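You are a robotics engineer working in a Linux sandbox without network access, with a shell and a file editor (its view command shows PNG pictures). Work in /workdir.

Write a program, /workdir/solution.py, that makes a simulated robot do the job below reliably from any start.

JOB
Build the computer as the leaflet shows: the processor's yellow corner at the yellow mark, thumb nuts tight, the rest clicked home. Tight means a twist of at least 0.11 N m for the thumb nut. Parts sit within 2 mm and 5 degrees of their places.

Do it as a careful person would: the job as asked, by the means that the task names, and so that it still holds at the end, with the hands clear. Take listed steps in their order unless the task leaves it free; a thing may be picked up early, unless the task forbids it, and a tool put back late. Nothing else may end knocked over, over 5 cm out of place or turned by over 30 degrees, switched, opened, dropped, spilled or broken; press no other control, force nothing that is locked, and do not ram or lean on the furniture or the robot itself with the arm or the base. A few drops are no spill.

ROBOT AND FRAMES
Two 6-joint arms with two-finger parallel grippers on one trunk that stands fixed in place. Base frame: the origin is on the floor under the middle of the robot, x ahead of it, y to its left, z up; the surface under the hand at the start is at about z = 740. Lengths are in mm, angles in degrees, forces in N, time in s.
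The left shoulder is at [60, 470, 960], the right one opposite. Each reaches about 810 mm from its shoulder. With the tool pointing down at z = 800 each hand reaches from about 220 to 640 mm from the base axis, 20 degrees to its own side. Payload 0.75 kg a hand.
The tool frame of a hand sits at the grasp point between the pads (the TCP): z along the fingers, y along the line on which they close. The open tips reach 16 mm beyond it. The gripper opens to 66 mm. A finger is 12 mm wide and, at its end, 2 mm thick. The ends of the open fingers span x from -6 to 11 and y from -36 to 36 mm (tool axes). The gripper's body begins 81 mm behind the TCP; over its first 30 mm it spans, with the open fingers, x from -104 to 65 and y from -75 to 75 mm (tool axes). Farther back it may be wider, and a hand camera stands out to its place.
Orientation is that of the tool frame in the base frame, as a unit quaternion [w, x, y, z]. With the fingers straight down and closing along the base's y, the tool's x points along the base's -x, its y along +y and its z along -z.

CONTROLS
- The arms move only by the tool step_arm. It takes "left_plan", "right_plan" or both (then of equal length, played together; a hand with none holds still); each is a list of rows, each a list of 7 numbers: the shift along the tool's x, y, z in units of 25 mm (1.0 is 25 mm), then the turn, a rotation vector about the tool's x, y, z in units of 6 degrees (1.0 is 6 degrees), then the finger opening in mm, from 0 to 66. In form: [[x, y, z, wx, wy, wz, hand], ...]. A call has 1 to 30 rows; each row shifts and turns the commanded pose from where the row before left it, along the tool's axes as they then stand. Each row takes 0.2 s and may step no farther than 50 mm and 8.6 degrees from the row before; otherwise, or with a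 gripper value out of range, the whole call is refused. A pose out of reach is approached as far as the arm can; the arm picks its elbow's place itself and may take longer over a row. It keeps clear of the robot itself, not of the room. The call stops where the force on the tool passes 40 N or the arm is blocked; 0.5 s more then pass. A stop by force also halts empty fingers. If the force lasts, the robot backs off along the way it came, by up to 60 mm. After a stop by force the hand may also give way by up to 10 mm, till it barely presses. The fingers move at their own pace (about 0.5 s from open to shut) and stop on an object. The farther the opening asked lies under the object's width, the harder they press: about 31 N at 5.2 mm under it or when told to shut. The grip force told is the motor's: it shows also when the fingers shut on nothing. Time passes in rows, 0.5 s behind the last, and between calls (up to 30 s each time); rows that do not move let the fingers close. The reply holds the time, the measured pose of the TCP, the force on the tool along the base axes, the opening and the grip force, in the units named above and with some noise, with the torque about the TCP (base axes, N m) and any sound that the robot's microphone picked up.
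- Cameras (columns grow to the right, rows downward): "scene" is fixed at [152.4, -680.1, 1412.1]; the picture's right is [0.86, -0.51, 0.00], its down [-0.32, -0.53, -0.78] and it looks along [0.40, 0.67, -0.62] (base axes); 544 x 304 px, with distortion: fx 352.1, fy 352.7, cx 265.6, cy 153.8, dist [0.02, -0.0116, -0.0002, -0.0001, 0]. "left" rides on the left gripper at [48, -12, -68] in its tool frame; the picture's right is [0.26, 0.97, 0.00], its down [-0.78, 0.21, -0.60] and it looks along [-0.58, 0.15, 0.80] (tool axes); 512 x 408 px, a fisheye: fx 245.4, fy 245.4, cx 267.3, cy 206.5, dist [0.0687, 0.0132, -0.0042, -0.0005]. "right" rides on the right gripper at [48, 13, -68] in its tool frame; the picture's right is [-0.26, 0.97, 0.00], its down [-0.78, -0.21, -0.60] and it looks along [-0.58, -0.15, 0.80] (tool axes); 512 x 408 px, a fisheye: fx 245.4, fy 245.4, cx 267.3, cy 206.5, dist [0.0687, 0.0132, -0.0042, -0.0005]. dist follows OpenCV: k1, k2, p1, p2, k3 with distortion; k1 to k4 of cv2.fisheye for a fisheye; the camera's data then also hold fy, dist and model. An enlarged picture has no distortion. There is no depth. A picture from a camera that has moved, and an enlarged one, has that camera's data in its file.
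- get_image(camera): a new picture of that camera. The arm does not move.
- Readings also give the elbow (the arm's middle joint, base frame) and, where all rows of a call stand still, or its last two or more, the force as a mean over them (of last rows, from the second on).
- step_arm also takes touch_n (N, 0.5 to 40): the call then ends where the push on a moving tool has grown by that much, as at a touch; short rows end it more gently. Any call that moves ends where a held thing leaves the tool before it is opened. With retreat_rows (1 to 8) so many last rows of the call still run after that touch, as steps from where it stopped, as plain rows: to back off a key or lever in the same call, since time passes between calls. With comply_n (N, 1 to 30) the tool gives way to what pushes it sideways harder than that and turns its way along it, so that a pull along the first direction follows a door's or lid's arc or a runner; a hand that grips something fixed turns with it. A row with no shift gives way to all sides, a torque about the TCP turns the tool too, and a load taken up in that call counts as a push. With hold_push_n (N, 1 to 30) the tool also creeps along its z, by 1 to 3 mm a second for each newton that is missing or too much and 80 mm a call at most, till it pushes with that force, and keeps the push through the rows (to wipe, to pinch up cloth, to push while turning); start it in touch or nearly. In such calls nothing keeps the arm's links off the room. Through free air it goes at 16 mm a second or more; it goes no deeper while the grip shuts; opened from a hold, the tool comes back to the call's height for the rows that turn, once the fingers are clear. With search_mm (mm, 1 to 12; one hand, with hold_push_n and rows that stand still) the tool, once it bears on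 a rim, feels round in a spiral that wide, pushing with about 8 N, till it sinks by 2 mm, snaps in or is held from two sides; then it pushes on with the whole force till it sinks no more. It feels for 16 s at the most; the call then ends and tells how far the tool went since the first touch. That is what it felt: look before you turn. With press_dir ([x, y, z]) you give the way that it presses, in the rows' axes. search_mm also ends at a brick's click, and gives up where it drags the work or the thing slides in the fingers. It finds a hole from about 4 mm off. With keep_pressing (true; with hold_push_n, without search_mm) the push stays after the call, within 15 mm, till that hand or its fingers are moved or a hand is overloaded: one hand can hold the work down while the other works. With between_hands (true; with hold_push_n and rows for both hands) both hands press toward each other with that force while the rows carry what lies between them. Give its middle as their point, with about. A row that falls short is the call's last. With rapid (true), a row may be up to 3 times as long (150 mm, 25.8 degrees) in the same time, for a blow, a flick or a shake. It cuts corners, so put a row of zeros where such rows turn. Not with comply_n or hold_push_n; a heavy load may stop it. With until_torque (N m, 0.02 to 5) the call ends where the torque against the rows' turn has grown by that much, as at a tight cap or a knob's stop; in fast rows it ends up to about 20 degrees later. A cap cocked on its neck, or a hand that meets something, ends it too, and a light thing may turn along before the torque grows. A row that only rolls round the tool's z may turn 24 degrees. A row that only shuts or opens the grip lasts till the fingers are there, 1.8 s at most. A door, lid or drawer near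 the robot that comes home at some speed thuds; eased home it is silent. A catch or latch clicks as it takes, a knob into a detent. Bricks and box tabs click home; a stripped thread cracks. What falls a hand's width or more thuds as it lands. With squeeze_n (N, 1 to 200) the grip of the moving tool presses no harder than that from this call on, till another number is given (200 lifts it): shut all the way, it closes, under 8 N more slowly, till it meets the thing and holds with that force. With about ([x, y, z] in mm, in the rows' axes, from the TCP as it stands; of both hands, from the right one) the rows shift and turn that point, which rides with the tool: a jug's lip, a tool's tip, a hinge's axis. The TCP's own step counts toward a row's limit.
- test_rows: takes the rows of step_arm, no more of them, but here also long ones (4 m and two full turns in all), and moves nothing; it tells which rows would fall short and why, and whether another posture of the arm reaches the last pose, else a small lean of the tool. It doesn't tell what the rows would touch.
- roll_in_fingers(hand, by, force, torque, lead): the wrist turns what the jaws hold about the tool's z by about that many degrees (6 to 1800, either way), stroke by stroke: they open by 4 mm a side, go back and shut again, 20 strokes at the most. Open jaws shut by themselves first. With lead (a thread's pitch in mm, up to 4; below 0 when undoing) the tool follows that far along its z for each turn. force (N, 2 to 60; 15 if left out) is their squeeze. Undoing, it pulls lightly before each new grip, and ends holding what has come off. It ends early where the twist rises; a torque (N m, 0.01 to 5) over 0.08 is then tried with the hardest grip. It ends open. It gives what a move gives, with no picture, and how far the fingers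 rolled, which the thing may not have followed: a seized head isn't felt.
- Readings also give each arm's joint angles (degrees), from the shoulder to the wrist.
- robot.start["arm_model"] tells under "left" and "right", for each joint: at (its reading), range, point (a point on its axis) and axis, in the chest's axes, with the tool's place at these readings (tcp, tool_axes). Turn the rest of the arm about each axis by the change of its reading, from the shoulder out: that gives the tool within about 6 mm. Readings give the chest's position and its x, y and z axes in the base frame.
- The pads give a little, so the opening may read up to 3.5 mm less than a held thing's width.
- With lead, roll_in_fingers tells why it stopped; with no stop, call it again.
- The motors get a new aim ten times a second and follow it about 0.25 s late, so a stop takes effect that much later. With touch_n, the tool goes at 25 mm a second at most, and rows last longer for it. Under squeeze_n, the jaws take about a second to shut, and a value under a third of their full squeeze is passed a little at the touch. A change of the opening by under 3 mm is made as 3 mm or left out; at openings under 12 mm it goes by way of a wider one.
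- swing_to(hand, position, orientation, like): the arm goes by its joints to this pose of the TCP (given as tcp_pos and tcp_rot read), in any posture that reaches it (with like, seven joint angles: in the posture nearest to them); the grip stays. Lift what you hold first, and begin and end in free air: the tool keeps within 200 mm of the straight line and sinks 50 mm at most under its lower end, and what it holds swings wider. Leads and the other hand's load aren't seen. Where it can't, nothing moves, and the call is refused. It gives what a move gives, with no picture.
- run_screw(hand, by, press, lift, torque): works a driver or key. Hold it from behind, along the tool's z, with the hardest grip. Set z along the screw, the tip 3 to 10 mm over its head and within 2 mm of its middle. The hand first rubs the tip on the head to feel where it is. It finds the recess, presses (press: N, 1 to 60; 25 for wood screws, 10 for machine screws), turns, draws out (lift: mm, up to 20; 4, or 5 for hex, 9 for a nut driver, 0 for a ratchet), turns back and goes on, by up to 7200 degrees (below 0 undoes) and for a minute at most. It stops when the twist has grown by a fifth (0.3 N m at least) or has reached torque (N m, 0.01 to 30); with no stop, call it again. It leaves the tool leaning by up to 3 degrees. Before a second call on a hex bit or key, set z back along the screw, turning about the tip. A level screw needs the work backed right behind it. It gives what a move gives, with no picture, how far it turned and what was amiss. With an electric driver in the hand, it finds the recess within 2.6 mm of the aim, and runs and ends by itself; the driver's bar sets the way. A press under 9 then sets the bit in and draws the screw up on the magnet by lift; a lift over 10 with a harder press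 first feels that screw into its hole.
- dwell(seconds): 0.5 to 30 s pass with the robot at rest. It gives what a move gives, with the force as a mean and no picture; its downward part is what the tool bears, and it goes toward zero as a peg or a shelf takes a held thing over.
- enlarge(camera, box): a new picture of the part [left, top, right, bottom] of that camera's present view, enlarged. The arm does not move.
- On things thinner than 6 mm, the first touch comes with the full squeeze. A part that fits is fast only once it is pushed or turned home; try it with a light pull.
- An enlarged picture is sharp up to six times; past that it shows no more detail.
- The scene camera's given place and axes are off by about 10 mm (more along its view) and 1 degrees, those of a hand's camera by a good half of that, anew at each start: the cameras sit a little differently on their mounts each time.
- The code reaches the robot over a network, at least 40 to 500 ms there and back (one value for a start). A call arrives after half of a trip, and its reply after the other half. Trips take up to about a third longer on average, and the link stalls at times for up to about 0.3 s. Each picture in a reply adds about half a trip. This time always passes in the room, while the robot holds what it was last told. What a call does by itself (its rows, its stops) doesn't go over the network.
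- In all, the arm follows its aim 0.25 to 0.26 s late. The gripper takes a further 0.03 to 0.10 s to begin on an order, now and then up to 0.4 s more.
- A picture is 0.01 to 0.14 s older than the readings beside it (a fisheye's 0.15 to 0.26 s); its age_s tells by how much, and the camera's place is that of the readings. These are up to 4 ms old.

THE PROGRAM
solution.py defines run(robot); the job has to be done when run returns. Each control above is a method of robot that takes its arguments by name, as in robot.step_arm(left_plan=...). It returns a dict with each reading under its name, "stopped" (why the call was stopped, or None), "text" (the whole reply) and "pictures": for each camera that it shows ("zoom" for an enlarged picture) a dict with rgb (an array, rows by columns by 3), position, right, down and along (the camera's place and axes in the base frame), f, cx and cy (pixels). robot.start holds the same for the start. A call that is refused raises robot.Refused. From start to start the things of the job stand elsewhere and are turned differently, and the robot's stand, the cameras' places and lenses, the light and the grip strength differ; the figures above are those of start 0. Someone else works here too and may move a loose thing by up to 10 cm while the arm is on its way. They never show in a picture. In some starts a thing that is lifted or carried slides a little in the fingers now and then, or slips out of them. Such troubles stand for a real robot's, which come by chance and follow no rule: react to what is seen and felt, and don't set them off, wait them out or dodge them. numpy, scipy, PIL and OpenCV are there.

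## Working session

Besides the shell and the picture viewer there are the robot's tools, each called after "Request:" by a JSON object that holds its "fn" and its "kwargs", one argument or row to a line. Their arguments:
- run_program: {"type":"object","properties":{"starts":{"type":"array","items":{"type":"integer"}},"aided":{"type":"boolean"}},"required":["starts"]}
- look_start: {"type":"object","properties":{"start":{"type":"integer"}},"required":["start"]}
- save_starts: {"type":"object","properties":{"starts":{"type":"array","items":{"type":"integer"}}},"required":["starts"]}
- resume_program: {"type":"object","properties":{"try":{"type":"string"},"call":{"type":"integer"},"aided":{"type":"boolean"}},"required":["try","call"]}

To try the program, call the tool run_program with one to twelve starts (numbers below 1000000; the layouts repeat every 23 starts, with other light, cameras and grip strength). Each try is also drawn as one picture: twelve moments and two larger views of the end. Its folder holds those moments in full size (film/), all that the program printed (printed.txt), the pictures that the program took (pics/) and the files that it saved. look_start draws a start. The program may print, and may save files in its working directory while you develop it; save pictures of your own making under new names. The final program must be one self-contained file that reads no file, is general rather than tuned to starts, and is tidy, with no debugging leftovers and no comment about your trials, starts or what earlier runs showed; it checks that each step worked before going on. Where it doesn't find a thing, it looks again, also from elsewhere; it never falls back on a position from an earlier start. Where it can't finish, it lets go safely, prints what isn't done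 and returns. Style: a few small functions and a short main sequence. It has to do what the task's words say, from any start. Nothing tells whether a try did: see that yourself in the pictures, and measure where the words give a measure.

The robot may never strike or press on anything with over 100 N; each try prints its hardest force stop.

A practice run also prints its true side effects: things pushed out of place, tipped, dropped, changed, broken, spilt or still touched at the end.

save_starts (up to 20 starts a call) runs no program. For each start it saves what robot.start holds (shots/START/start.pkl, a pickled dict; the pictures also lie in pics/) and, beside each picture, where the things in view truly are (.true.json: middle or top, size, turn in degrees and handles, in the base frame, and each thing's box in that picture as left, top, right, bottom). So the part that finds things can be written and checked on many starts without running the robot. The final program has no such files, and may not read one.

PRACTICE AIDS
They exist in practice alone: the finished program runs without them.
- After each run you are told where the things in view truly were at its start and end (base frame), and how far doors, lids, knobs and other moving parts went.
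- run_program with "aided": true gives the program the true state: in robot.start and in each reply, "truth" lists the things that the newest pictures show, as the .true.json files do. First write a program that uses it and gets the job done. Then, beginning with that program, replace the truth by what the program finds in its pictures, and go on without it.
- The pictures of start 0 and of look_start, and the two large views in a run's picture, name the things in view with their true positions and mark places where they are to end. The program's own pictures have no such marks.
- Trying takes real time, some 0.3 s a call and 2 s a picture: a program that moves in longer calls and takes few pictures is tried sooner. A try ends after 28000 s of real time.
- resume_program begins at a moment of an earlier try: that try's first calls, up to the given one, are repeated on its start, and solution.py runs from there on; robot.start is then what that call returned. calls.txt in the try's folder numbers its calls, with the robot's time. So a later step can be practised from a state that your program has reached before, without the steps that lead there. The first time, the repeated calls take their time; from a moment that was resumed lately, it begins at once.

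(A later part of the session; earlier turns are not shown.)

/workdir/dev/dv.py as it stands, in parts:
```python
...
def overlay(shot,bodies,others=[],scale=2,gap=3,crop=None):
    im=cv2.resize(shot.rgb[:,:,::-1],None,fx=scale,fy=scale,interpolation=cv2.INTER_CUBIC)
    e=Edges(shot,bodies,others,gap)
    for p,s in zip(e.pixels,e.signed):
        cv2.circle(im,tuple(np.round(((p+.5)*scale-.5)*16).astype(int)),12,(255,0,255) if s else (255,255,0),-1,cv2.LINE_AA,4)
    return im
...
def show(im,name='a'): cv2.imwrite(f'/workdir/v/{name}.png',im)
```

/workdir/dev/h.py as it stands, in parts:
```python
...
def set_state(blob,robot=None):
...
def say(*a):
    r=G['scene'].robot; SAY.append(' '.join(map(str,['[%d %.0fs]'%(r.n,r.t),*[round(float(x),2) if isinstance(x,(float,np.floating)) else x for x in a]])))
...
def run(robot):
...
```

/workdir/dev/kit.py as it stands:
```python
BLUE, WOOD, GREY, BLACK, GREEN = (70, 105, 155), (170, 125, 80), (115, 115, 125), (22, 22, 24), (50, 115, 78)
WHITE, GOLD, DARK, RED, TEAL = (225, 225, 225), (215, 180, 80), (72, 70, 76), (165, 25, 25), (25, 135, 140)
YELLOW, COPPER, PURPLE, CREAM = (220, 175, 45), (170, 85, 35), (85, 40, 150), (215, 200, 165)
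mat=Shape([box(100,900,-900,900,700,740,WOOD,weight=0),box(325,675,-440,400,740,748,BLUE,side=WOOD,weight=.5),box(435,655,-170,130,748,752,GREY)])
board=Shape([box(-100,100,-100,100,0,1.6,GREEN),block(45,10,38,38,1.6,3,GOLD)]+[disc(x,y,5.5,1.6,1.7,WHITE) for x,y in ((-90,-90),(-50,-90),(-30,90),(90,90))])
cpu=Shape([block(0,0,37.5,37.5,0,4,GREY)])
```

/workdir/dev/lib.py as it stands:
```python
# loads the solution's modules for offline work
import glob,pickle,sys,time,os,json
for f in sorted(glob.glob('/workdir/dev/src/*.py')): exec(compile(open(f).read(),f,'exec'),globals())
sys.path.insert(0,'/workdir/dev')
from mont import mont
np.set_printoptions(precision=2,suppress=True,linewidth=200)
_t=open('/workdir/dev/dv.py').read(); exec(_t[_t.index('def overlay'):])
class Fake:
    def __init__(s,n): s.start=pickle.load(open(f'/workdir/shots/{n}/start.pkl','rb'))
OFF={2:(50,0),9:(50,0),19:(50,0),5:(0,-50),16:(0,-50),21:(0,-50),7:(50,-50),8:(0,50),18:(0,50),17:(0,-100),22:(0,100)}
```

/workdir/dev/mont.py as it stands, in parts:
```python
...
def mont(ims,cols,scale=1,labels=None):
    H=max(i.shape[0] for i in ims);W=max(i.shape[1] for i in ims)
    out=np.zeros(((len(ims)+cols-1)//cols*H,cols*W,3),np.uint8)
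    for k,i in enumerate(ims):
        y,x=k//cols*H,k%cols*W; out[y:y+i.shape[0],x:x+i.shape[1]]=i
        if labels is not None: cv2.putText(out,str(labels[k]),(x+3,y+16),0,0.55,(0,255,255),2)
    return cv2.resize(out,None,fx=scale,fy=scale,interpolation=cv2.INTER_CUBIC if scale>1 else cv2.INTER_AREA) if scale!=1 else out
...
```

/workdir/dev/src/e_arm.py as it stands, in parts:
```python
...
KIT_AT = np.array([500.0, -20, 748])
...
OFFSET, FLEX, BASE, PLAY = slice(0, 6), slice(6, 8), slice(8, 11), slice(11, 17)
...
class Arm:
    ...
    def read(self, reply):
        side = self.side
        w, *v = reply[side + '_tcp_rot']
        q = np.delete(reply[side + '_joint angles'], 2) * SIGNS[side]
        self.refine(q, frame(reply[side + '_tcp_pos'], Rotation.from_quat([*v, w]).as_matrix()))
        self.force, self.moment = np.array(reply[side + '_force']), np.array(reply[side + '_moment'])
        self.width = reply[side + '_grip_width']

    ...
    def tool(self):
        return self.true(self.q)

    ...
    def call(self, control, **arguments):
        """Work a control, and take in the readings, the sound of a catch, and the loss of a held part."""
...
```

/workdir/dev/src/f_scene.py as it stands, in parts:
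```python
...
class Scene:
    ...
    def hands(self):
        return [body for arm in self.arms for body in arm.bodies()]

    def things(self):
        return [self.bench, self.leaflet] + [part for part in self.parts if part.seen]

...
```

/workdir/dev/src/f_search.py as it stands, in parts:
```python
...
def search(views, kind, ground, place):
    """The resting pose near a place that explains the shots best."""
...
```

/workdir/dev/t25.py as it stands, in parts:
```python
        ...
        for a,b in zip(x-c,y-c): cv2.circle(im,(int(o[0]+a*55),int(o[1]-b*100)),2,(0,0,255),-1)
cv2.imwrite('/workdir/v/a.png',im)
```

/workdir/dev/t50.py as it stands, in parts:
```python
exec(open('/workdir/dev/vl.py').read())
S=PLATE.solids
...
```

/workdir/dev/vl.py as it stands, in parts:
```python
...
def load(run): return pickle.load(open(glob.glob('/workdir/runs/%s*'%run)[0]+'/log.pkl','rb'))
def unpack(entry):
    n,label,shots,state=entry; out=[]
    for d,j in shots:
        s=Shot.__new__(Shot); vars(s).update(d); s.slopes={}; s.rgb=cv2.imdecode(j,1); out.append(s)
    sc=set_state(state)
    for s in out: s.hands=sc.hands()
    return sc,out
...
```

```bash
cd /workdir/dev; cat > lg.py <<'E'
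import sys,glob,re
d=glob.glob('/workdir/runs/%s*'%sys.argv[1])[0]; a,b=int(sys.argv[2]),int(sys.argv[3]); w=int(sys.argv[4]) if len(sys.argv)>4 else 150
pat=sys.argv[5] if len(sys.argv)>5 else ''
for l in open(d+'/say.txt'):
    m=re.match(r'\[(\d+) |   #(\d+)',l)
    if m and a<=int(m[1] or m[2])<=b and re.search(pat,l): print(re.sub(r' +',' ',l.strip()).replace('[ ','[').replace(' ]',']').replace('0. ','0 ')[:w])
E
python lg.py 042_start162 1360 1440; echo; python lg.py 042_start168 1660 1720;  python lg.py 042_start178 1450 1500
```

```text
[1362 2238s] DONE drive True True [-0.39 0.19 0.14 -0.34 -0.02 0.28]
[1362 2238s] STEP 14 True wall 1610 cpu 238
[1363 2241s] checkpoint s14
[1363 2241s] INSTALL drive right 0.11 [1.92 0 93.62 0 175. 0.] 5.0 13.03684638253096
[1374 2273s] build 0.68 [-1.04 0.6 -0.48 0.08 -0.02 0.13] [-11.99 -18.96 0 0 0 -4.92]
[1382 2283s] pick look 0.52 [0.34 -0.43 0.22 -1.38 -0.16 -1.77]
[1382 2283s] spot drive 0.25
[1386 2287s] pick look 0.38 [-0.04 0.9 0.04 -0.44 -0.03 -1.94]
[1386 2287s] TROUBLE the drive is not where it was
[1397 2314s] build 0.79 [0.35 -1.12 -0.74 -0.1 0.03 -0.11] [-11.55 -19.55 0 0 0 -5.04]
[1399 2316s] build 0.78 [-0.16 -0.11 -0.62 -0.09 0.02 0.02] [-11.62 -19.4 0 0 0 -5.03]
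[1404 2324s] spot drive 0.22
[1404 2324s] study 0.86 [109.96 -360.98 50.54] [0 0.01 1.] -0.03
[1409 2333s] spot drive 0.14
[1409 2333s] study 0.87 [110.09 -360.73 50.25] [0 0.01 1.] 0.0
[1409 2333s] INSTALL drive right 0.1 [1.92 0 93.62 0 175. 0.] 5.0 13.246706604429875
[1414 2347s] build 0.67 [-0.61 0.85 -0.56 0.06 -0 0.14] [-12.19 -18.79 0 0 0 -4.93]
[1422 2358s] pick look 0.59 [-0.04 0.38 0.46 -0.89 -0.2 -1.51]
[1422 2358s] spot drive 0.25
[1426 2362s] pick look 0.38 [0.1 1.06 0.08 -0.33 -0.05 -2.05]
[1426 2362s] TROUBLE the drive is not where it was
[1437 2390s] build 0.79 [0.51 -1.26 -0.68 -0.09 0.02 -0.15] [-11.58 -19.54 0 0 0 -5.08]
[1439 2392s] build 0.79 [-0.2 -0.21 -0.58 -0.07 0.03 0.01] [-11.68 -19.5 0 0 0 -5.07]

[1661 2807s] DONE graphics card True True [-2.75 0.57 -0.59 0.03 2.69 0.93]
[1661 2807s] STEP 12 True wall 2201 cpu 321
[1662 2809s] checkpoint s12
[1662 2809s] INSTALL power button right 0.3 [-2.42 1.4 33. 173.87 -46.59 0.] 0.0 14.788397416009957
[1669 2820s] build 0.77 [-0.51 0.2 0.4 -0.21 0.17 -0.01] [-13.09 -3.72 0 0 0 21.]
[1677 2830s] pick look 0.49 [0.54 1.52 0.46 0.34 0.18 1.18]
[1677 2830s] spot power button 0.37
[1681 2834s] pick look 0.44 [-0.09 -0.26 0.21 0.04 -0.05 -0.16]
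[1681 2834s] TROUBLE the power button is not where it was
[1690 2852s] build 0.75 [-0.41 -0.15 0.81 -0.2 -0.08 -0.27] [-13.63 -3.4 0 0 0 20.71]
[1692 2853s] build 0.74 [0.09 -0.16 0.91 -0.19 -0.09 0.05] [-13.56 -3.36 0 0 0 20.73]
[1697 2860s] spot power button 0.35
[1697 2860s] study 0.57 [-140.72 -288.34 11.79] [-0.09 0.04 1.] -2.46
[1702 2869s] spot power button 0.31
[1702 2869s] study 0.54 [-139.78 -289.29 13.42] [-0.01 0.07 1.] -3.69
[1707 2878s] spot power button 0.35
[1707 2878s] study 0.65 [-139.52 -289.1 12.59] [-0.01 0.01 1.] -5.92
[1707 2878s] INSTALL power button right 0.3 [-2.42 1.4 33. 173.87 -46.59 0.] 0.0 14.964635961301987
[1713 2894s] build 0.82 [-0.06 -0.22 0.52 -0.37 0.2 0.27] [-13.21 -3.29 0 0 0 20.95]
[1456 3039s] build 0.72 [-0.95 -0.34 -0.04 -0.05 -0.02 -0.19] [-22.73 -20.56 0 0 0 1.1]
[1464 3050s] pick look 0.22 [-4.31 0.48 -0.01 0.08 -0.13 -3.76]
[1464 3050s] TROUBLE the graphics card is not where it was
[1471 3065s] build 0.76 [-0.13 -0.16 0.19 -0.18 0.02 -0.29] [-22.82 -20.24 0 0 0 0.78]
[1473 3067s] build 0.75 [-0.02 -0.01 0.31 -0.16 0.01 0.08] [-22.83 -20.2 0 0 0 0.84]
[1478 3074s] spot graphics card 0.36
[1478 3074s] study 0.95 [-19.54 -316.26 40.85] [-0.01 -0.01 1.] -0.15
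[1483 3083s] spot graphics card 0.31
[1483 3083s] study 0.75 [-20 -316.15 39.45] [-0.01 -0.01 1.] -0.15
[1483 3083s] INSTALL graphics card right 0.03 [0 -2.8 63. 127.28 127.28 0.] 0.0 18.335599755217643
[1488 3097s] build 0.76 [0.95 0.15 -0.95 -0.03 0.17 0.04] [-21.91 -20.19 0 0 0 0.82]
[1496 3107s] pick look 0.21 [-3.99 -0.97 0.09 0.06 -0.1 -3.5]
[1496 3107s] TROUBLE the graphics card is not where it was
```

```bash
cd /workdir/dev; cat vw.py; cat > ix.py <<'E'
import sys,glob,pickle
L=pickle.load(open(glob.glob('/workdir/runs/%s*'%sys.argv[1])[0]+'/log.pkl','rb'))
print([(i,e[0],e[1]) for i,e in enumerate(L) if int(sys.argv[2])<=e[0]<=int(sys.argv[3])])
E
cat > vc.py <<'E'
# python vc.py cols scale run:call[:w|z|r] ...   overlays of the looks logged at these calls
exec(open('/workdir/dev/vl.py').read())
os.system('rm -f /workdir/v/a.png')
ims=[];LL={}
for a in sys.argv[3:]:
    run,call,*m=a.split(':'); m=m[0] if m else 'wz'
    if run not in LL: LL={run:load(run if '_' in run else '%s_start%s'%tuple(run.split('/')))}
    es=[e for e in LL[run] if e[2] and e[0]<=int(call)]; es=[e for e in es if e[0]==es[-1][0]]
    for e in es:
        sc,shots=unpack(e)
        for k,s in enumerate(shots):
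            if 'wz'[k] not in m: continue
            im=s.rgb[:,:,::-1].copy() if 'r' in m else overlay(s,sc.things()+sc.hands())
            im=cv2.resize(im,None,fx=float(sys.argv[2])*408/im.shape[0],fy=float(sys.argv[2])*408/im.shape[0],interpolation=cv2.INTER_AREA)
            cv2.putText(im,'%s %d %s'%(run,e[0],e[1]),(3,12),0,.42,(0,255,255),1,cv2.LINE_AA); ims.append(im)
c=int(sys.argv[1]); W=max(i.shape[1] for i in ims); H=max(i.shape[0] for i in ims)
out=np.zeros((-(-len(ims)//c)*H,c*W,3),np.uint8)
for k,i in enumerate(ims): out[k//c*H:k//c*H+i.shape[0],k%c*W:k%c*W+i.shape[1]]=i
cv2.imwrite('/workdir/v/a.png',out)
E
sed -n '/def overlay/,$p' dv.py
```

```text
# python vw.py run 'indices' cols [scale] [raw]   : overlays of logged looks
exec(open('/workdir/dev/lib.py').read()); exec(open('/workdir/dev/h.py').read())
def load(run): return pickle.load(open(glob.glob('/workdir/runs/%s*'%run)[0]+'/log.pkl','rb'))
def unpack(entry):
    n,label,shots,state=entry; out=[]
    for d,j in shots:
        s=Shot.__new__(Shot); vars(s).update(d); s.slopes={}; s.rgb=cv2.imdecode(j,1); out.append(s)
    return set_state(state),out
if __name__=='__main__':
    L=load(sys.argv[1])
    if len(sys.argv)==2:
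        print('; '.join('%d:#%d %s'%(i,e[0],e[1]) for i,e in enumerate(L))); sys.exit()
    ims=[];lab=[]; mode=sys.argv[5] if len(sys.argv)>5 else ''
    for i in eval(sys.argv[2]):
        sc,shots=unpack(L[i])
        for s in shots[-1:] if 'z' in mode else shots[:1] if 'w' in mode else shots:
            k=float(sys.argv[4])*512/max(s.size)
            s0=s.rgb; s.rgb=(255*(s.rgb/255.)**.75).astype(np.uint8)
            if 'r' in mode: im=cv2.resize(s.rgb[:,:,::-1],None,fx=k,fy=k,interpolation=cv2.INTER_CUBIC)
            else: im=overlay(s,[sc.bench]+[p for p in sc.parts if p.seen]+sc.hands(),[],k,7/k)
            ims.append(im); lab.append('%d #%d %s'%(i,L[i][0],L[i][1]))
    show(mont(ims,int(sys.argv[3]),1,lab))
def overlay(shot,bodies,others=[],scale=2,gap=3,crop=None):
    im=cv2.resize(shot.rgb[:,:,::-1],None,fx=scale,fy=scale,interpolation=cv2.INTER_CUBIC)
    e=Edges(shot,bodies,others,gap)
    for p,s in zip(e.pixels,e.signed):
        cv2.circle(im,tuple(np.round(((p+.5)*scale-.5)*16).astype(int)),12,(255,0,255) if s else (255,255,0),-1,cv2.LINE_AA,4)
    return im
def ortho(shots,z,x0,x1,y0,y1,ppm,grid=10,mask_dark=False,plane='z'):
    xs=np.arange(x0,x1,1/ppm); ys=np.arange(y0,y1,1/ppm)
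    A,Bb=np.meshgrid(xs,ys,indexing='ij'); C=np.full(A.shape,z,float)
    P=np.stack({'z':(A,Bb,C),'x':(C,Bb,A),'y':(Bb,C,A)}[plane],-1)
    out=np.zeros((*A.shape,3),np.uint8)
    for s in shots:
        uv=s.project(P); ok=s.inside(uv,1)
        im=cv2.remap(s.rgb[:,:,::-1].copy(),uv.astype(np.float32),None,cv2.INTER_CUBIC)
        out[ok]=im[ok]
    if grid:
        for x in np.arange(np.ceil(x0/grid)*grid,x1,grid):
            r=int(round((x-x0)*ppm)); 
            if r<len(out): out[r,::4]=(0,255,255)
        for y in np.arange(np.ceil(y0/grid)*grid,y1,grid):
            c=int(round((y-y0)*ppm)); 
            if c<out.shape[1]: out[::4,c]=(0,255,255)
        if plane!='z': out=out[::-1].copy()
        for x in np.arange(np.ceil(x0/grid)*grid,x1,grid):
            r=int(round((x-x0)*ppm)); r=r if plane=='z' else len(out)-1-r
            cv2.putText(out,'%g'%x,(0,r+4),0,.42,(255,255,255),1,cv2.LINE_AA)
        for y in np.arange(np.ceil(y0/grid)*grid,y1,grid): cv2.putText(out,'%g'%y,(int(round((y-y0)*ppm))-12,11),0,.42,(255,255,255),1,cv2.LINE_AA)
    return out
def show(im,name='a'): cv2.imwrite(f'/workdir/v/{name}.png',im)
```

```bash
cd /workdir/dev; cat > vc.py <<'E'
# python vc.py cols scale run/start:call[:w|z|r] ...   overlays of the looks logged at these calls
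import sys
ARG=sys.argv[:]; __name__='x'
exec(open('/workdir/dev/vl.py').read())
os.system('rm -f /workdir/v/a.png')
ims=[];LL={};lab=[]
for a in ARG[3:]:
    run,call,*m=a.split(':'); m=m[0] if m else 'wz'
    if run not in LL: LL={run:load('%s_start%s'%tuple(run.split('/')))}
    es=[e for e in LL[run] if e[2] and e[0]<=int(call)]; es=[e for e in es if e[0]==es[-1][0]]
    for e in es[-2:]:
        sc,shots=unpack(e)
        for k,s in enumerate(shots):
            if 'wz'[k] not in m: continue
            z=float(ARG[2])*512/max(s.size); s.rgb=(255*(s.rgb/255.)**.75).astype(np.uint8)
            ims.append(cv2.resize(s.rgb[:,:,::-1],None,fx=z,fy=z,interpolation=cv2.INTER_CUBIC) if 'r' in m else overlay(s,[sc.bench]+[p for p in sc.parts if p.seen]+sc.hands(),[],z,7/z))
            lab.append('%s #%d %s'%(run,e[0],e[1]))
show(mont(ims,int(ARG[1]),1,lab))
E
python vc.py 3 0.95 042/162:1382:w 042/162:1386 042/178:1464 042/168:1681:z
```

```text
(no output)
```

View /workdir/v/a.png

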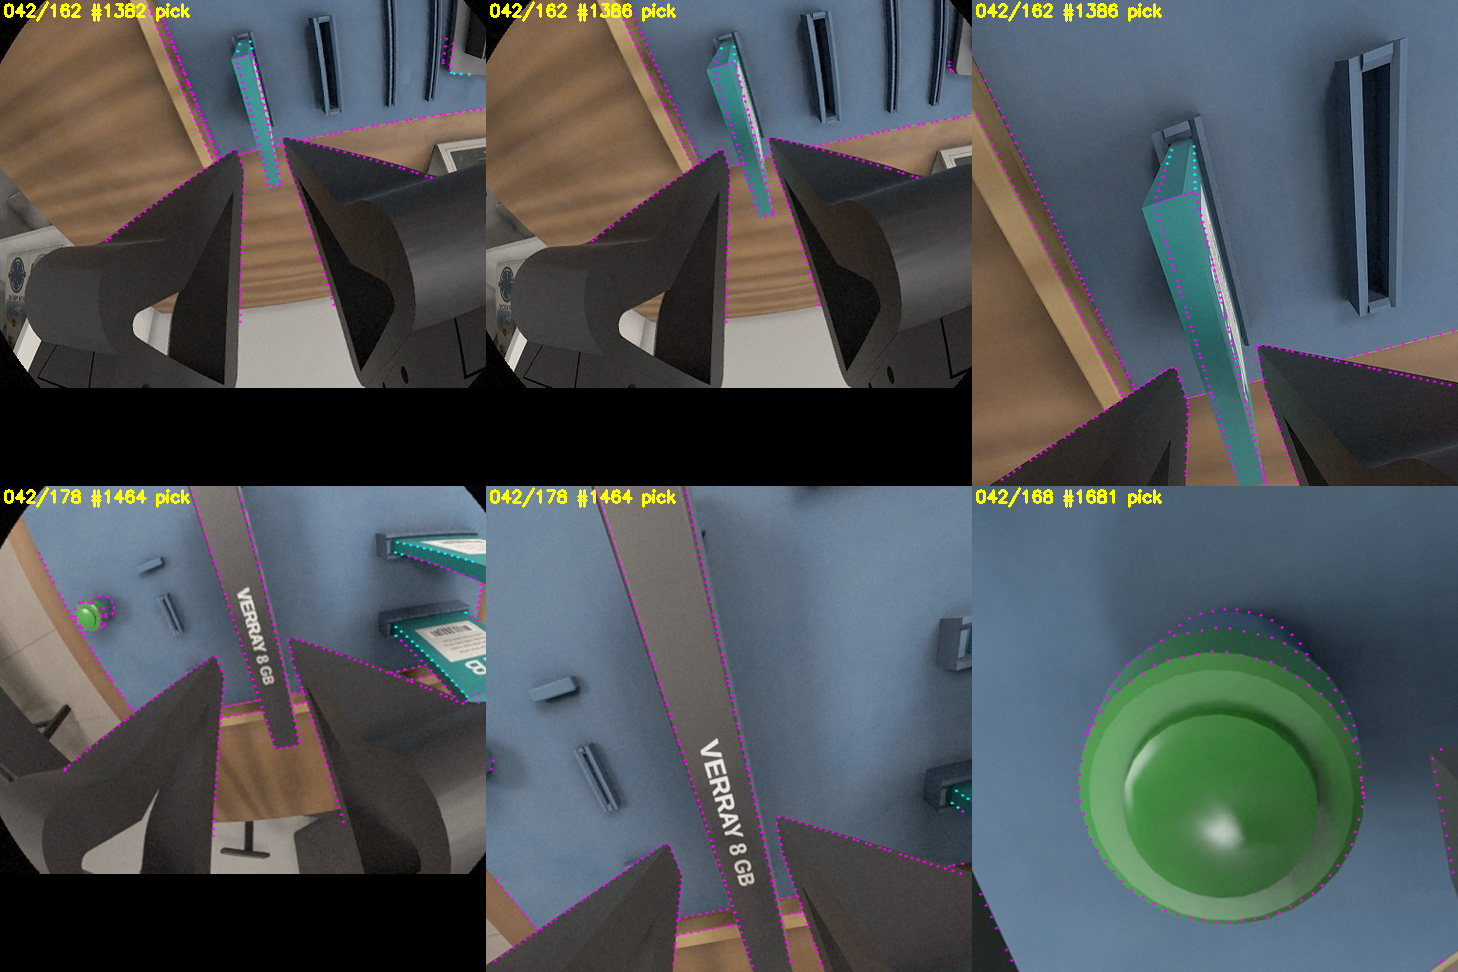

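```bash
cd /workdir/dev; cat > t51.py <<'E'
import sys
ARG=sys.argv[:]; __name__='x'
exec(open('/workdir/dev/vl.py').read())
L=load(ARG[1]); a=int(ARG[2]); last=-999
for e in L:
    if not e[2] or not int(ARG[3])<=e[0]<=int(ARG[4]): continue
    sc=set_state(e[3]); arm=sc.arms[a]
    if np.linalg.norm((arm.tool@arm.eye-e[2][0][0]['pose'])[:3,3])>1 or e[0]-last<int(ARG[5]): continue
    last=e[0]
    print(e[0],e[1][:7].ljust(7),*['%5.1f'%v for v in arm.errors[:8]],'|',*['%5.1f'%v for v in arm.errors[BASE]+KIT_AT],'|',*['%5.2f'%v for v in arm.errors[PLAY]],'|',arm.tool[:3,3].round(0))
E
python t51.py 042_start178 1 0 2200 55; python t51.py 042_start178 1 1450 1560 1
```

```text
0 begin    -0.6   0.2  -0.1   0.8  -0.3   1.5  -0.0   0.0 |  -3.9 101.9  -0.0 | -0.00  0.00 -0.00  0.00 -0.00  0.01 | [-125. -203.  241.]
64 held 0.  -0.3   0.3  -0.4   1.0  -0.0   1.7   0.2  -0.2 |  -2.5  98.6  -0.9 | -0.02  0.00 -0.01  0.07 -0.03  0.04 | [ 59. -76. 177.]
120 post     -0.3   0.1  -0.3   1.0  -0.1   1.7   0.2  -0.6 |  -1.6  98.4  -0.9 | -0.01  0.02 -0.00  0.07 -0.01  0.04 | [ 57. -77. 177.]
196 held 0.  -0.3   0.1  -0.2   1.0  -0.1   1.7   0.3  -0.6 |  -1.4  98.5  -0.9 | -0.05  0.02 -0.01  0.02 -0.01  0.03 | [ 59. -77. 175.]
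252 build    -0.3   0.1  -0.2   1.1  -0.1   1.7   0.3  -0.6 |  -1.1  98.5  -1.1 | -0.00 -0.03 -0.06 -0.02 -0.18  0.02 | [-38.  -8. 204.]
308 held 0.  -0.5   0.3  -0.5   1.1   0.1   1.5   0.1  -0.2 |  -2.7 100.2  -1.0 |  0.13  0.03 -0.02  0.05 -0.08 -0.15 | [-62. -73.  71.]
365 inspect  -0.5   0.2  -0.5   1.0   0.1   1.5   0.1  -0.1 |  -2.7 100.3  -1.0 |  0.08 -0.04 -0.01  0.00  0.04 -0.05 | [-53. -66. 101.]
433 held 0.  -0.5   0.1  -0.4   1.0   0.0   1.6  -0.0  -0.1 |  -2.2 100.3  -1.2 |  0.12 -0.04  0.01  0.12  0.04  0.16 | [110. 101.  69.]
579 inspect  -0.5   0.2  -0.6   1.0   0.1   1.6  -0.2   0.3 |  -2.6  99.9  -1.2 |  0.01 -0.02  0.01  0.06  0.11  0.05 | [116. 107. 107.]
635 held 0.  -0.4   0.1  -0.5   1.1   0.1   1.7  -0.3   0.5 |  -1.8  99.7  -1.6 |  0.26  0.04 -0.00  0.19  0.05  0.05 | [68. 25. 44.]
727 pick     -0.3   0.1  -0.5   1.1   0.2   1.7  -0.3   0.6 |  -1.8  99.6  -1.6 |  0.09 -0.00 -0.00  0.15  0.08 -0.01 | [-148.  115.   78.]
788 inspect  -0.3   0.1  -0.5   1.1   0.2   1.7  -0.3   0.6 |  -1.9  99.6  -1.7 |  0.13 -0.02  0.04  0.17  0.06  0.11 | [67. 25. 98.]
843 held 0.  -0.3   0.1  -0.5   1.0   0.2   1.7  -0.4   0.9 |  -1.9  99.6  -1.7 | -0.01 -0.08 -0.01 -0.01 -0.18  0.04 | [ 62. -17.  90.]
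930 inspect  -0.3   0.1  -0.5   1.0   0.1   1.8  -0.4   0.9 |  -1.8  99.5  -1.8 |  0.09  0.02  0.01  0.11  0.02  0.10 | [ 70. -18. 113.]
986 held 0.  -0.3   0.1  -0.5   1.1   0.1   1.7  -0.4   0.9 |  -1.9  99.8  -1.9 | -0.00  0.02  0.02  0.01 -0.07 -0.08 | [ 50. -23. 193.]
1093 inspect  -0.3   0.0  -0.4   1.0   0.1   1.7  -0.3   0.9 |  -1.9 100.1  -2.2 | -0.11 -0.04 -0.16 -0.27 -0.07  0.19 | [ 58.  80. 124.]
1152 held 0.  -0.4  -0.0  -0.4   1.0   0.1   1.7   0.2  -0.1 |  -2.2 100.2  -1.9 |  0.07 -0.02  0.09  0.02  0.18  0.10 | [ 5. 36. 54.]
1207 held 0.  -0.4   0.0  -0.4   1.0   0.1   1.6   0.3  -0.5 |  -2.6 100.3  -1.9 | -0.02 -0.01  0.03 -0.09  0.03 -0.06 | [-144. -385.   42.]
1267 held 0.  -0.4   0.0  -0.4   1.0   0.1   1.7   0.3  -0.6 |  -2.4 100.0  -1.8 | -0.03  0.05 -0.06  0.03 -0.08 -0.12 | [  84. -192.   65.]
1324 pick     -0.4   0.0  -0.4   1.0   0.1   1.7   0.3  -0.6 |  -2.4 100.1  -1.8 |  0.10  0.10  0.10 -0.02  0.08  0.16 | [  91. -239.   61.]
1389 inspect  -0.4   0.0  -0.4   1.0   0.1   1.7   0.3  -0.5 |  -2.5 100.1  -1.9 |  0.05 -0.01  0.07  0.13  0.16  0.08 | [ 57. -65.  98.]
1448 inspect  -0.4   0.0  -0.4   1.1   0.1   1.7   0.3  -0.5 |  -2.4 100.0  -1.9 |  0.01 -0.02 -0.02  0.04 -0.01 -0.17 | [-67.  53. 101.]
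1503 build    -0.4   0.1  -0.5   1.1   0.1   1.7   0.2  -0.6 |  -2.4  99.9  -1.6 |  0.02 -0.00  0.01  0.04  0.08  0.00 | [ -4. -77. 200.]
1558 pick     -0.4   0.1  -0.5   1.0   0.1   1.7   0.1  -0.6 |  -2.4  99.8  -1.4 |  0.00  0.04  0.02 -0.04 -0.00 -0.05 | [ -21. -317.  109.]
1620 pick     -0.3   0.2  -0.5   1.0   0.1   1.7   0.1  -0.6 |  -2.4  99.6  -1.1 |  0.02  0.06  0.02 -0.01 -0.03 -0.08 | [ -21. -316.  109.]
1677 pick     -0.3   0.2  -0.5   1.1   0.1   1.7   0.1  -0.7 |  -2.4  99.7  -1.0 |  0.05  0.02  0.00  0.09  0.01 -0.05 | [-139. -292.   50.]
1740 pick     -0.3   0.2  -0.5   1.1   0.1   1.7   0.2  -0.7 |  -2.5  99.7  -1.0 |  0.03  0.00 -0.02  0.07 -0.03 -0.04 | [-138. -292.   76.]
1796 held 0.  -0.3   0.2  -0.5   1.1   0.1   1.7   0.2  -0.7 |  -2.5  99.7  -0.9 |  0.04  0.04 -0.02  0.06 -0.04 -0.06 | [ -49. -127.   74.]
1853 pick     -0.4   0.2  -0.5   1.1   0.1   1.7   0.2  -0.7 |  -2.6  99.8  -0.9 | -0.03  0.04  0.05 -0.13  0.10 -0.15 | [ 112. -359.  107.]
1917 inspect  -0.4   0.2  -0.5   1.1   0.1   1.7   0.2  -0.7 |  -2.6  99.8  -0.9 |  0.07  0.06  0.03  0.11 -0.05  0.00 | [  76. -111.  134.]
1974 build    -0.4   0.2  -0.5   1.1   0.1   1.6   0.2  -0.6 |  -2.6  99.8  -0.9 |  0.02  0.01  0.02  0.03  0.10  0.03 | [ 10. -82. 201.]
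2031 pick     -0.4   0.2  -0.5   1.1   0.1   1.7   0.2  -0.5 |  -2.6  99.9  -0.9 |  0.01 -0.04  0.03 -0.04  0.23 -0.04 | [ 110. -300.  142.]
2095 pick     -0.4   0.2  -0.5   1.0   0.1   1.7   0.1  -0.5 |  -2.6  99.9  -0.9 |  0.02 -0.04  0.04 -0.06  0.23 -0.07 | [ 110. -299.  141.]
1464 pick     -0.4   0.0  -0.4   1.1   0.1   1.7   0.3  -0.5 |  -2.4 100.0  -1.9 |  0.00  0.06  0.03 -0.03  0.01 -0.10 | [ -21. -320.  108.]
1471 build    -0.4   0.0  -0.4   1.1   0.1   1.7   0.3  -0.5 |  -2.4 100.0  -1.9 |  0.02  0.01  0.02  0.06  0.11  0.00 | [ -6. -77. 201.]
1473 build    -0.4   0.0  -0.4   1.1   0.1   1.7   0.3  -0.5 |  -2.4 100.0  -1.9 |  0.03 -0.00  0.02  0.07  0.14  0.01 | [ -6. -77. 201.]
1478 study    -0.4   0.0  -0.4   1.1   0.1   1.7   0.3  -0.5 |  -2.4 100.0  -1.8 | -0.01  0.01 -0.01  0.04 -0.05  0.04 | [   0. -283.  181.]
1483 study    -0.4   0.1  -0.5   1.1   0.1   1.7   0.2  -0.6 |  -2.4  99.9  -1.6 |  0.01  0.02 -0.00 -0.11  0.06  0.08 | [ -88. -367.  163.]
1496 pick     -0.4   0.1  -0.5   1.0   0.1   1.7   0.2  -0.6 |  -2.4  99.9  -1.6 |  0.01  0.05  0.04 -0.05  0.04 -0.08 | [ -22. -316.  109.]
1503 build    -0.4   0.1  -0.5   1.1   0.1   1.7   0.2  -0.6 |  -2.4  99.9  -1.6 |  0.02 -0.00  0.01  0.04  0.08  0.00 | [ -4. -77. 200.]
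1505 build    -0.4   0.1  -0.5   1.1   0.1   1.7   0.2  -0.6 |  -2.4  99.9  -1.6 |  0.02 -0.01  0.00  0.06  0.10 -0.00 | [ -4. -77. 201.]
1510 study    -0.4   0.1  -0.5   1.1   0.1   1.7   0.2  -0.6 |  -2.4  99.9  -1.6 | -0.02  0.01 -0.01  0.02 -0.03  0.03 | [  -0. -282.  181.]
1515 study    -0.4   0.1  -0.5   1.0   0.1   1.7   0.2  -0.6 |  -2.4  99.8  -1.5 |  0.03  0.04  0.00 -0.12  0.04  0.05 | [ -88. -367.  163.]
1527 pick     -0.4   0.1  -0.5   1.0   0.1   1.7   0.2  -0.6 |  -2.4  99.8  -1.5 |  0.00  0.05  0.03 -0.03  0.00 -0.06 | [ -22. -316.  109.]
1534 build    -0.4   0.1  -0.5   1.0   0.1   1.7   0.2  -0.6 |  -2.4  99.8  -1.5 |  0.02  0.01  0.02  0.06  0.11  0.01 | [ -4. -77. 200.]
1536 build    -0.4   0.1  -0.5   1.0   0.1   1.7   0.2  -0.6 |  -2.4  99.8  -1.5 |  0.03 -0.00  0.02  0.06  0.14  0.01 | [ -4. -77. 201.]
1541 study    -0.4   0.1  -0.5   1.0   0.1   1.7   0.2  -0.6 |  -2.4  99.8  -1.5 | -0.03 -0.00 -0.01 -0.02 -0.02 -0.01 | [  -0. -284.  182.]
1546 study    -0.4   0.1  -0.5   1.0   0.1   1.7   0.1  -0.6 |  -2.4  99.8  -1.4 |  0.03  0.03 -0.01 -0.07  0.04  0.08 | [ -87. -367.  163.]
1558 pick     -0.4   0.1  -0.5   1.0   0.1   1.7   0.1  -0.6 |  -2.4  99.8  -1.4 |  0.00  0.04  0.02 -0.04 -0.00 -0.05 | [ -21. -317.  109.]
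```

```bash
cd /workdir/dev; P='INSTALL|pick look|grasp|gripped|study|relay'; python lg.py 042_start162 505 600 130 "$P"; echo; python lg.py 042_start164 640 730 130 "$P"; echo; python lg.py 042_start169 250 278 130 "$P|#|TROU"; python lg.py 042_start169 380 440 130 "$P";echo; python lg.py 042_start175 670 720 130 "$P"; echo; python lg.py 042_start181 260 335 130 "$P"
```

```text
[511 1054s] INSTALL cooler left 2.9 [0 29.05 30.16 100.84 -100.84 41.77] 45.0 2.356613933446198
[526 1083s] pick look 0.6 [0.03 0.31 0.09 -0.93 0.31 0.07]
[530 1088s] pick look 0.62 [-0.27 0.56 -0.36 -0.09 -0.08 -0.22]
[533 1093s] at grasp True [-0.76 -0.33 0.31 -0.27 0.09 -0.]
[534 1095s] gripped 54.3 [-0.25 -0.3 0.8 -0.17 0.31 -0.02] [0.1 0.4 0.2]
[551 1120s] study 0.64 [-115.49 330.3 17.56] [0.01 0 1.] 0.13
[556 1131s] study 0.55 [-115.11 330.47 16.68] [-0.02 0.09 1.] 0.9
[561 1141s] study 0.62 [-114.7 330.01 18.26] [-0.01 0 1.] 0.25
[561 1141s] INSTALL cooler left 3.01 [0 29.05 30.16 100.84 -100.84 41.77] 45.0 2.148754944337213
[576 1170s] pick look 0.64 [-0.75 0.42 -0.04 -0.84 0.83 -0.1]
[580 1175s] pick look 0.61 [-0.17 0.28 -0.2 -0.08 -0.01 -0.1]
[582 1179s] at grasp True [0.24 0.4 0.27 0.02 -0.05 0.02]
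[583 1180s] gripped 54.3 [1.03 0.84 0.5 0.02 -0.48 -0.14] [0 -1.1 -0.1]
[600 1206s] study 0.65 [-114.77 330.77 17.57] [0.01 0 1.] -0.12

[642 1201s] study 0.73 [-185.6 -61.34 4.08] [-0.83 -0.53 -0.14] 32.47
[642 1201s] INSTALL thumb nut right 0.96 [-5.86 0 46.12 0 130 0.] 50.0 10.826167164554072
[656 1224s] pick look 0.78 [-0.07 -0.03 0.72 0.8 -1.37 -0.]
[661 1234s] pick look 0.75 [-0.02 -0.19 0.96 0.3 -0.49 -0.46]
[671 1252s] at grasp False [41.74 -23.64 22.82 22.74 13.47 -47.33]
[672 1253s] gripped 0.0 [41.75 -24.13 22.71 22.74 13.43 -47.52] [1.5 -1.7 2.1]
[686 1272s] study 0.8 [-186.52 -62.13 5.88] [-0.82 -0.52 -0.23] 32.11
[691 1280s] study 0.77 [-185.57 -61.22 4.31] [-0.83 -0.53 -0.15] 32.52
[691 1280s] INSTALL thumb nut right 0.95 [-5.86 0 46.12 0 130 0.] 50.0 10.649100424789637
[703 1292s] pick look 0.79 [-0.06 -0.02 0.41 0.38 -0.77 -0.21]
[707 1296s] pick look 0.75 [-0.2 -0.12 0.27 0.17 -0.28 0.04]
[716 1306s] at grasp False [-41.87 -35.57 107.75 -6.85 8.35 26.01]
[717 1307s] gripped 0.0 [-41.5 -35.67 107.84 -6.64 8.5 25.61] [0.4 0.4 -0.4]

#258 step_arm: left hand out of reach, approached as far as the arm can: row 22 (row 22: the arm would meet the robot's body; shor
[261 522s] pick look 0.72 [0.68 -0.01 -1.36 -0.33 -0.61 0.03]
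[265 529s] pick look 0.48 [-0.06 -0.11 -0.64 0.04 -0.04 -1.7]
#266 step_arm: left hand out of reach, approached as far as the arm can: row 20 (row 20: the arm would meet the robot's body; shor
[274 543s] at grasp False [28.32 54.22 36.82 -11.39 -0.72 28.24]
[275 544s] gripped 0.0 [28.24 54. 36.72 -11.46 -0.65 28.23] [-0.5 0.6 1.4]
[275 544s] TROUBLE the fingers did not close as they should
[276 544s] TROUBLE2 the left arm refused: it found no way there; nothing moved
[277 544s] TROUBLE2 the left arm refused: it found no way there; nothing moved
[278 544s] TROUBLE2 the left arm refused: it found no way there; nothing moved
[383 598s] study 0.89 [-187.76 -149.37 1.85] [-0.51 -0.01 0.86] 179.47
[388 605s] study 0.79 [-187.26 -150.2 3.68] [-0.51 -0 0.86] -180.0
[388 605s] INSTALL heat sink left 1.0 [0 -0.79 22.76 -116.4 116.4 20.53] 20.0 12.765774991192579
[401 625s] pick look 0.77 [0.22 -0.24 -0.05 -0.34 -0.15 -0.12]
[405 629s] pick look 0.77 [-0.07 -0.2 -0.08 -0.18 0.09 -0.18]
[407 633s] at grasp True [-0.4 -0.39 -0.15 0.17 -0.22 -0.46]
[408 634s] gripped 13.0 [-6.91 -4.01 4.9 -0.07 0.04 -0.78] [-0.4 0.8 -1.2]
[423 654s] study 0.37 [-187.17 -150.42 3.68] [-0.51 0.01 0.86] 180.0
[428 661s] study 0.26 [-187.17 -150.42 3.68] [-0.51 0.01 0.86] 180.0
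[435 677s] study 0.27 [-187.17 -150.42 3.68] [-0.51 0.01 0.86] 180.0
[440 686s] study 0.2 [-187.17 -150.42 3.68] [-0.51 0.01 0.86] 180.0

[676 1245s] pick look 0.6 [-1.28 0.94 -0.91 -0.47 1.52 -0.97]
[680 1249s] pick look 0.47 [0.72 -0.42 -0.58 -0.06 0.42 -0.03]
[689 1259s] at grasp False [1.69 -2.96 14.48 -0.38 -0.46 0.09]
[690 1260s] gripped 0.0 [1.83 -4.92 15.42 -0.69 -0.32 -0.33] [-1. 0.5 4.]
[706 1285s] study 0.76 [-192.34 173.64 -1.07] [-0.98 0.02 -0.22] -0.97
[713 1299s] study 0.66 [-188.41 172.33 3.36] [-0.99 -0.01 -0.16] 0.7
[713 1299s] INSTALL thumb nut left 1.12 [-9.46 0 41.83 163.14 -0 76.07] 50.0 16.196524814297277

[265 430s] pick look 0.57 [0.48 0.89 -0.31 1.33 -0.75 0.15]
[270 442s] pick look 0.68 [-0.71 -0.72 -0.11 -0.05 0.04 -0.65]
[281 465s] at grasp False [47.4 -28.43 35.77 36.75 21.52 -82.29]
[282 466s] gripped 0.0 [47.9 -27.74 36.19 36.8 21.38 -81.87] [1.1 0 0.6]
[297 482s] study 0.77 [-203.5 -99.89 -0.04] [-0.51 -0.85 0.09] -120.95
[302 488s] study 0.74 [-203.44 -99.83 -0.08] [-0.51 -0.85 0.09] -120.89
[302 488s] INSTALL thumb nut right 0.72 [-5.66 -1.52 46.12 -17. 129.1 7.93] 50.0 26.214218719187777
[314 500s] pick look 0.73 [-0.14 -0.7 0.18 1.74 -1.27 -1.01]
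[320 518s] pick look 0.86 [-0.25 0.3 0.37 -0.23 0.24 -0.1]
[331 547s] at grasp False [42.43 -7.49 16.73 43.13 25.28 -96.28]
[332 548s] gripped 0.0 [42. -7.87 16.51 43.14 25.38 -96.63] [-0.7 0.1 -0.7]
```

```bash
cd /workdir/runs; grep -h "^   #" 042*/say.txt | sed -E 's/^ *#[0-9]+ //; s/[0-9]+(\.[0-9]+)?/N/g; s/left|right/S/g' | cut -c1-230 | sort | uniq -c | sort -rn | head -32
```

```text
   2480 step_arm: stops so far: N
    793 dwell: stops so far: N
    506 swing_to: stops so far: N
    367 step_arm: stops so far: N, the hardest at N N
    225 dwell: stops so far: N, the hardest at N N
    174 swing_to: stops so far: N, the hardest at N N
     50 step_arm: S hand out of reach, approached as far as the arm can: row N (row N: the arm would meet the robot's body; short by N mm and N degrees)
     49 step_arm: heard: snap
     43 swing_to: stops so far: N | stopped (S hand): the arm was blocked (hand on the robot's body); the commanded pose is now the measured one
     22 step_arm: heard: snap | stops so far: N
     16 step_arm: S hand out of reach, approached as far as the arm can: row N (row N: the arm would meet the robot's body; short by N mm and N degrees) | stops so far: N
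      8 step_arm: the S wrist leant on something, up to N N | stops so far: N
      8 step_arm: stops so far: N | stopped in row N (S hand): the arm was blocked; the commanded pose is now the measured one
      7 step_arm: stopped in row N (S hand): the held thing S the tool; the commanded pose is now the measured one
      7 step_arm: heard: snap | stops so far: N, the hardest at N N
      5 step_arm: stops so far: N, the hardest at N N | stopped in row N (S hand): the force on the tool passed its limit at N N (the readings are from after the stop); the commanded pose is now the measured one
      2 step_arm: stops so far: N | stopped in row N (S hand): the held thing S the tool; the commanded pose is now the measured one
      2 step_arm: S hand out of reach, approached as far as the arm can: row N (row N: the arm would meet the robot's body; short by N mm and N degrees) | the S wrist leant on something, up to N N | stops so far: N
      2 step_arm: S hand out of reach, approached as far as the arm can: row N (row N: the arm would meet the robot's body; short by N mm and N degrees) | stops so far: N, the hardest at N N
      2 step_arm: S hand out of reach, approached as far as the arm can: row N (row N: joint N at its end (N is at the shoulder); short by N mm and N degrees) | stops so far: N, the hardest at N N | stopped in row N (S hand): the force on
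      1 step_arm: heard: thud | stopped in row N (S hand): the held thing S the tool; the commanded pose is now the measured one
      1 step_arm: S hand out of reach, approached as far as the arm can: row N (row N: the arm would meet the robot's body; short by N mm and N degrees) | stops so far: N, the hardest at N N | stopped in row N (S hand): the force on the t
      1 step_arm: S hand out of reach, approached as far as the arm can: row N (row N: the arm can't take that pose from this posture; short by N mm and N degrees)
      1 step_arm: S hand out of reach, approached as far as the arm can: row N (row N: joint N at its end (N is at the shoulder); short by N mm and N degrees)
```

```bash
cd /workdir/dev; cat src/d_kin.py; for s in 164:655:672 181:255:283 175:660:690 166:860:882 171:870:890 168:1700:1700 165:1640:1677; do IFS=: read n a b <<< "$s"; echo == $n; python lg.py 042_start$n $a $b 250 '#|TROU|INSTALL' | head -5; done
```

```text
# ---------------------------------------------------------------- arm kinematics

SHOULDER = {'left': np.array([60.0, 470, 960]), 'right': np.array([60.0, -470, 960])}
SIGNS = {'left': np.array([-1, 1, 1, -1, 1, -1]), 'right': np.ones(6)}
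AXES = (Z, Y, Y, Z, Y, Z)
LINKS = np.array([(0, 0, 0), (60, 0, 300), (0, 0, 300), (0, 0, 0), (0, 0, 0), (0, 0, 199.7)])
LOWEST, HIGHEST = np.array([-170, -100, 22, -165, -100, -170]), np.array([170, 69, 170, 165, 120, 170])


def chain(side, q):
    """The frame of each joint, and last that of the tool."""
    frames = [frame(SHOULDER[side])]
    for turn, axis, link in zip(q, AXES, LINKS):
        R = rot(axis * turn)
        frames.append(frames[-1] @ frame(R @ link, R))
    return frames


def forward(side, q):
    return chain(side, q)[-1]


def jacobian(side, q):
    """Shift (mm) and turn (degrees) of the tool per degree of each joint."""
    *joints, tool = chain(side, q)
    axes = np.array([T[:3, :3] @ axis for T, axis in zip(joints, AXES)])
    arms = tool[:3, 3] - np.array([T[:3, 3] for T in joints])
    return np.hstack([np.radians(np.cross(axes, arms)), axes]).T


def bent_down(side, T):
    """Joint angles with the wrist bent down for one or many tool poses; beyond reach, the elbow is under its range."""
    x, y, z = (T[..., :3, 3] - LINKS[5, 2] * T[..., :3, 2] - SHOULDER[side]).T
    upper, fore, crank = np.hypot(60, 300), 300, heading((300, 60))
    bend = np.arccos(np.clip((x * x + y * y + z * z - upper ** 2 - fore ** 2) / (2 * upper * fore), -1, 0.99))
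    lift = heading((z, np.hypot(x, y))) - heading((upper + fore * np.cos(bend), fore * np.sin(bend)))
    q = [heading((x, y)), lift - crank, np.degrees(bend) + crank]
    M = T[..., :3, :3].swapaxes(-1, -2) @ rot(np.multiply.outer(q[0], Z)) @ rot(np.multiply.outer(q[1] + q[2], Y))
    x, y, z = M[..., 2, :].T
    return np.stack([*q, heading((x, y)), heading((z, np.hypot(x, y))), heading((-M[..., 0, 2], M[..., 1, 2]))], -1)


def inverse(side, T, near=None):
    """Joint angles for a tool pose: with the wrist bent down, or else closest to `near`."""
    q = bent_down(side, T)
    if near is None:
        return q
    options = q, q * [1, 1, 1, 1, -1, 1] + [0, 0, 0, 180, 0, 180]
    return min((near + wrap(option - near) for option in options), key=lambda option: np.abs(option - near).sum())


def gap(A, B):
    """Shift and turn, along the base axes, that lead from pose B to pose A."""
    return np.r_[A[:3, 3] - B[:3, 3], rotvec(A[:3, :3] @ B[:3, :3].T)]


def between(A, B, share):
    d = gap(B, A) * share
    return frame(A[:3, 3] + d[:3], rot(d[3:]) @ A[:3, :3])


def aimed(azimuth, tilt, roll=0):
    """Tool orientation whose fingers lean by `tilt` from straight down toward `azimuth`."""
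    return rot(Z * azimuth) @ rot(Y * (180 - tilt)) @ rot(Z * roll)
== 164
[672 1253s] TROUBLE the fingers did not close as they should
== 181
#261 step_arm: right hand out of reach, approached as far as the arm can: row 28 (row 28: the arm would meet the robot's body; short by 5.0 mm and 6.0 degrees)
#262 step_arm: right hand out of reach, approached as far as the arm can: row 1 (row 1: the arm would meet the robot's body; short by 6.0 mm and 6.0 degrees)
[282 466s] TROUBLE the fingers did not close as they should
== 175
[661 1222s] INSTALL thumb nut left 0.85 [-9.46 0 41.83 163.14 -0 76.07] 50.0 16.04307544754775
#662 swing_to: stops so far: 1
#663 step_arm: stops so far: 1
#664 step_arm: stops so far: 1
#665 swing_to: stops so far: 1
== 166
#867 step_arm: right hand out of reach, approached as far as the arm can: row 14 (row 14: the arm would meet the robot's body; short by 4.0 mm and 6.0 degrees)
#873 step_arm: right hand out of reach, approached as far as the arm can: row 2 (row 2: the arm would meet the robot's body; short by 4.0 mm and 1.0 degrees)
#874 step_arm: right hand out of reach, approached as far as the arm can: row 1 (row 1: the arm would meet the robot's body; short by 5.0 mm and 3.0 degrees)
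[877 2458s] TROUBLE no hand can take the heat sink to its place
#879 swing_to: stops so far: 1 | stopped (right hand): the arm was blocked (hand on the robot's body); the commanded pose is now the measured one
== 171
#884 step_arm: right hand out of reach, approached as far as the arm can: row 16 (row 16: the arm would meet the robot's body; short by 5.0 mm and 4.0 degrees)
[887 1876s] TROUBLE no hand can take the heat sink to its place
[889 1880s] TROUBLE2 the right arm refused: it found no way there; nothing moved
== 168
== 165
#1640 step_arm: stops so far: 2
#1641 swing_to: stops so far: 2
#1642 step_arm: stops so far: 2
#1643 dwell: stops so far: 2
#1645 dwell: stops so far: 2
```

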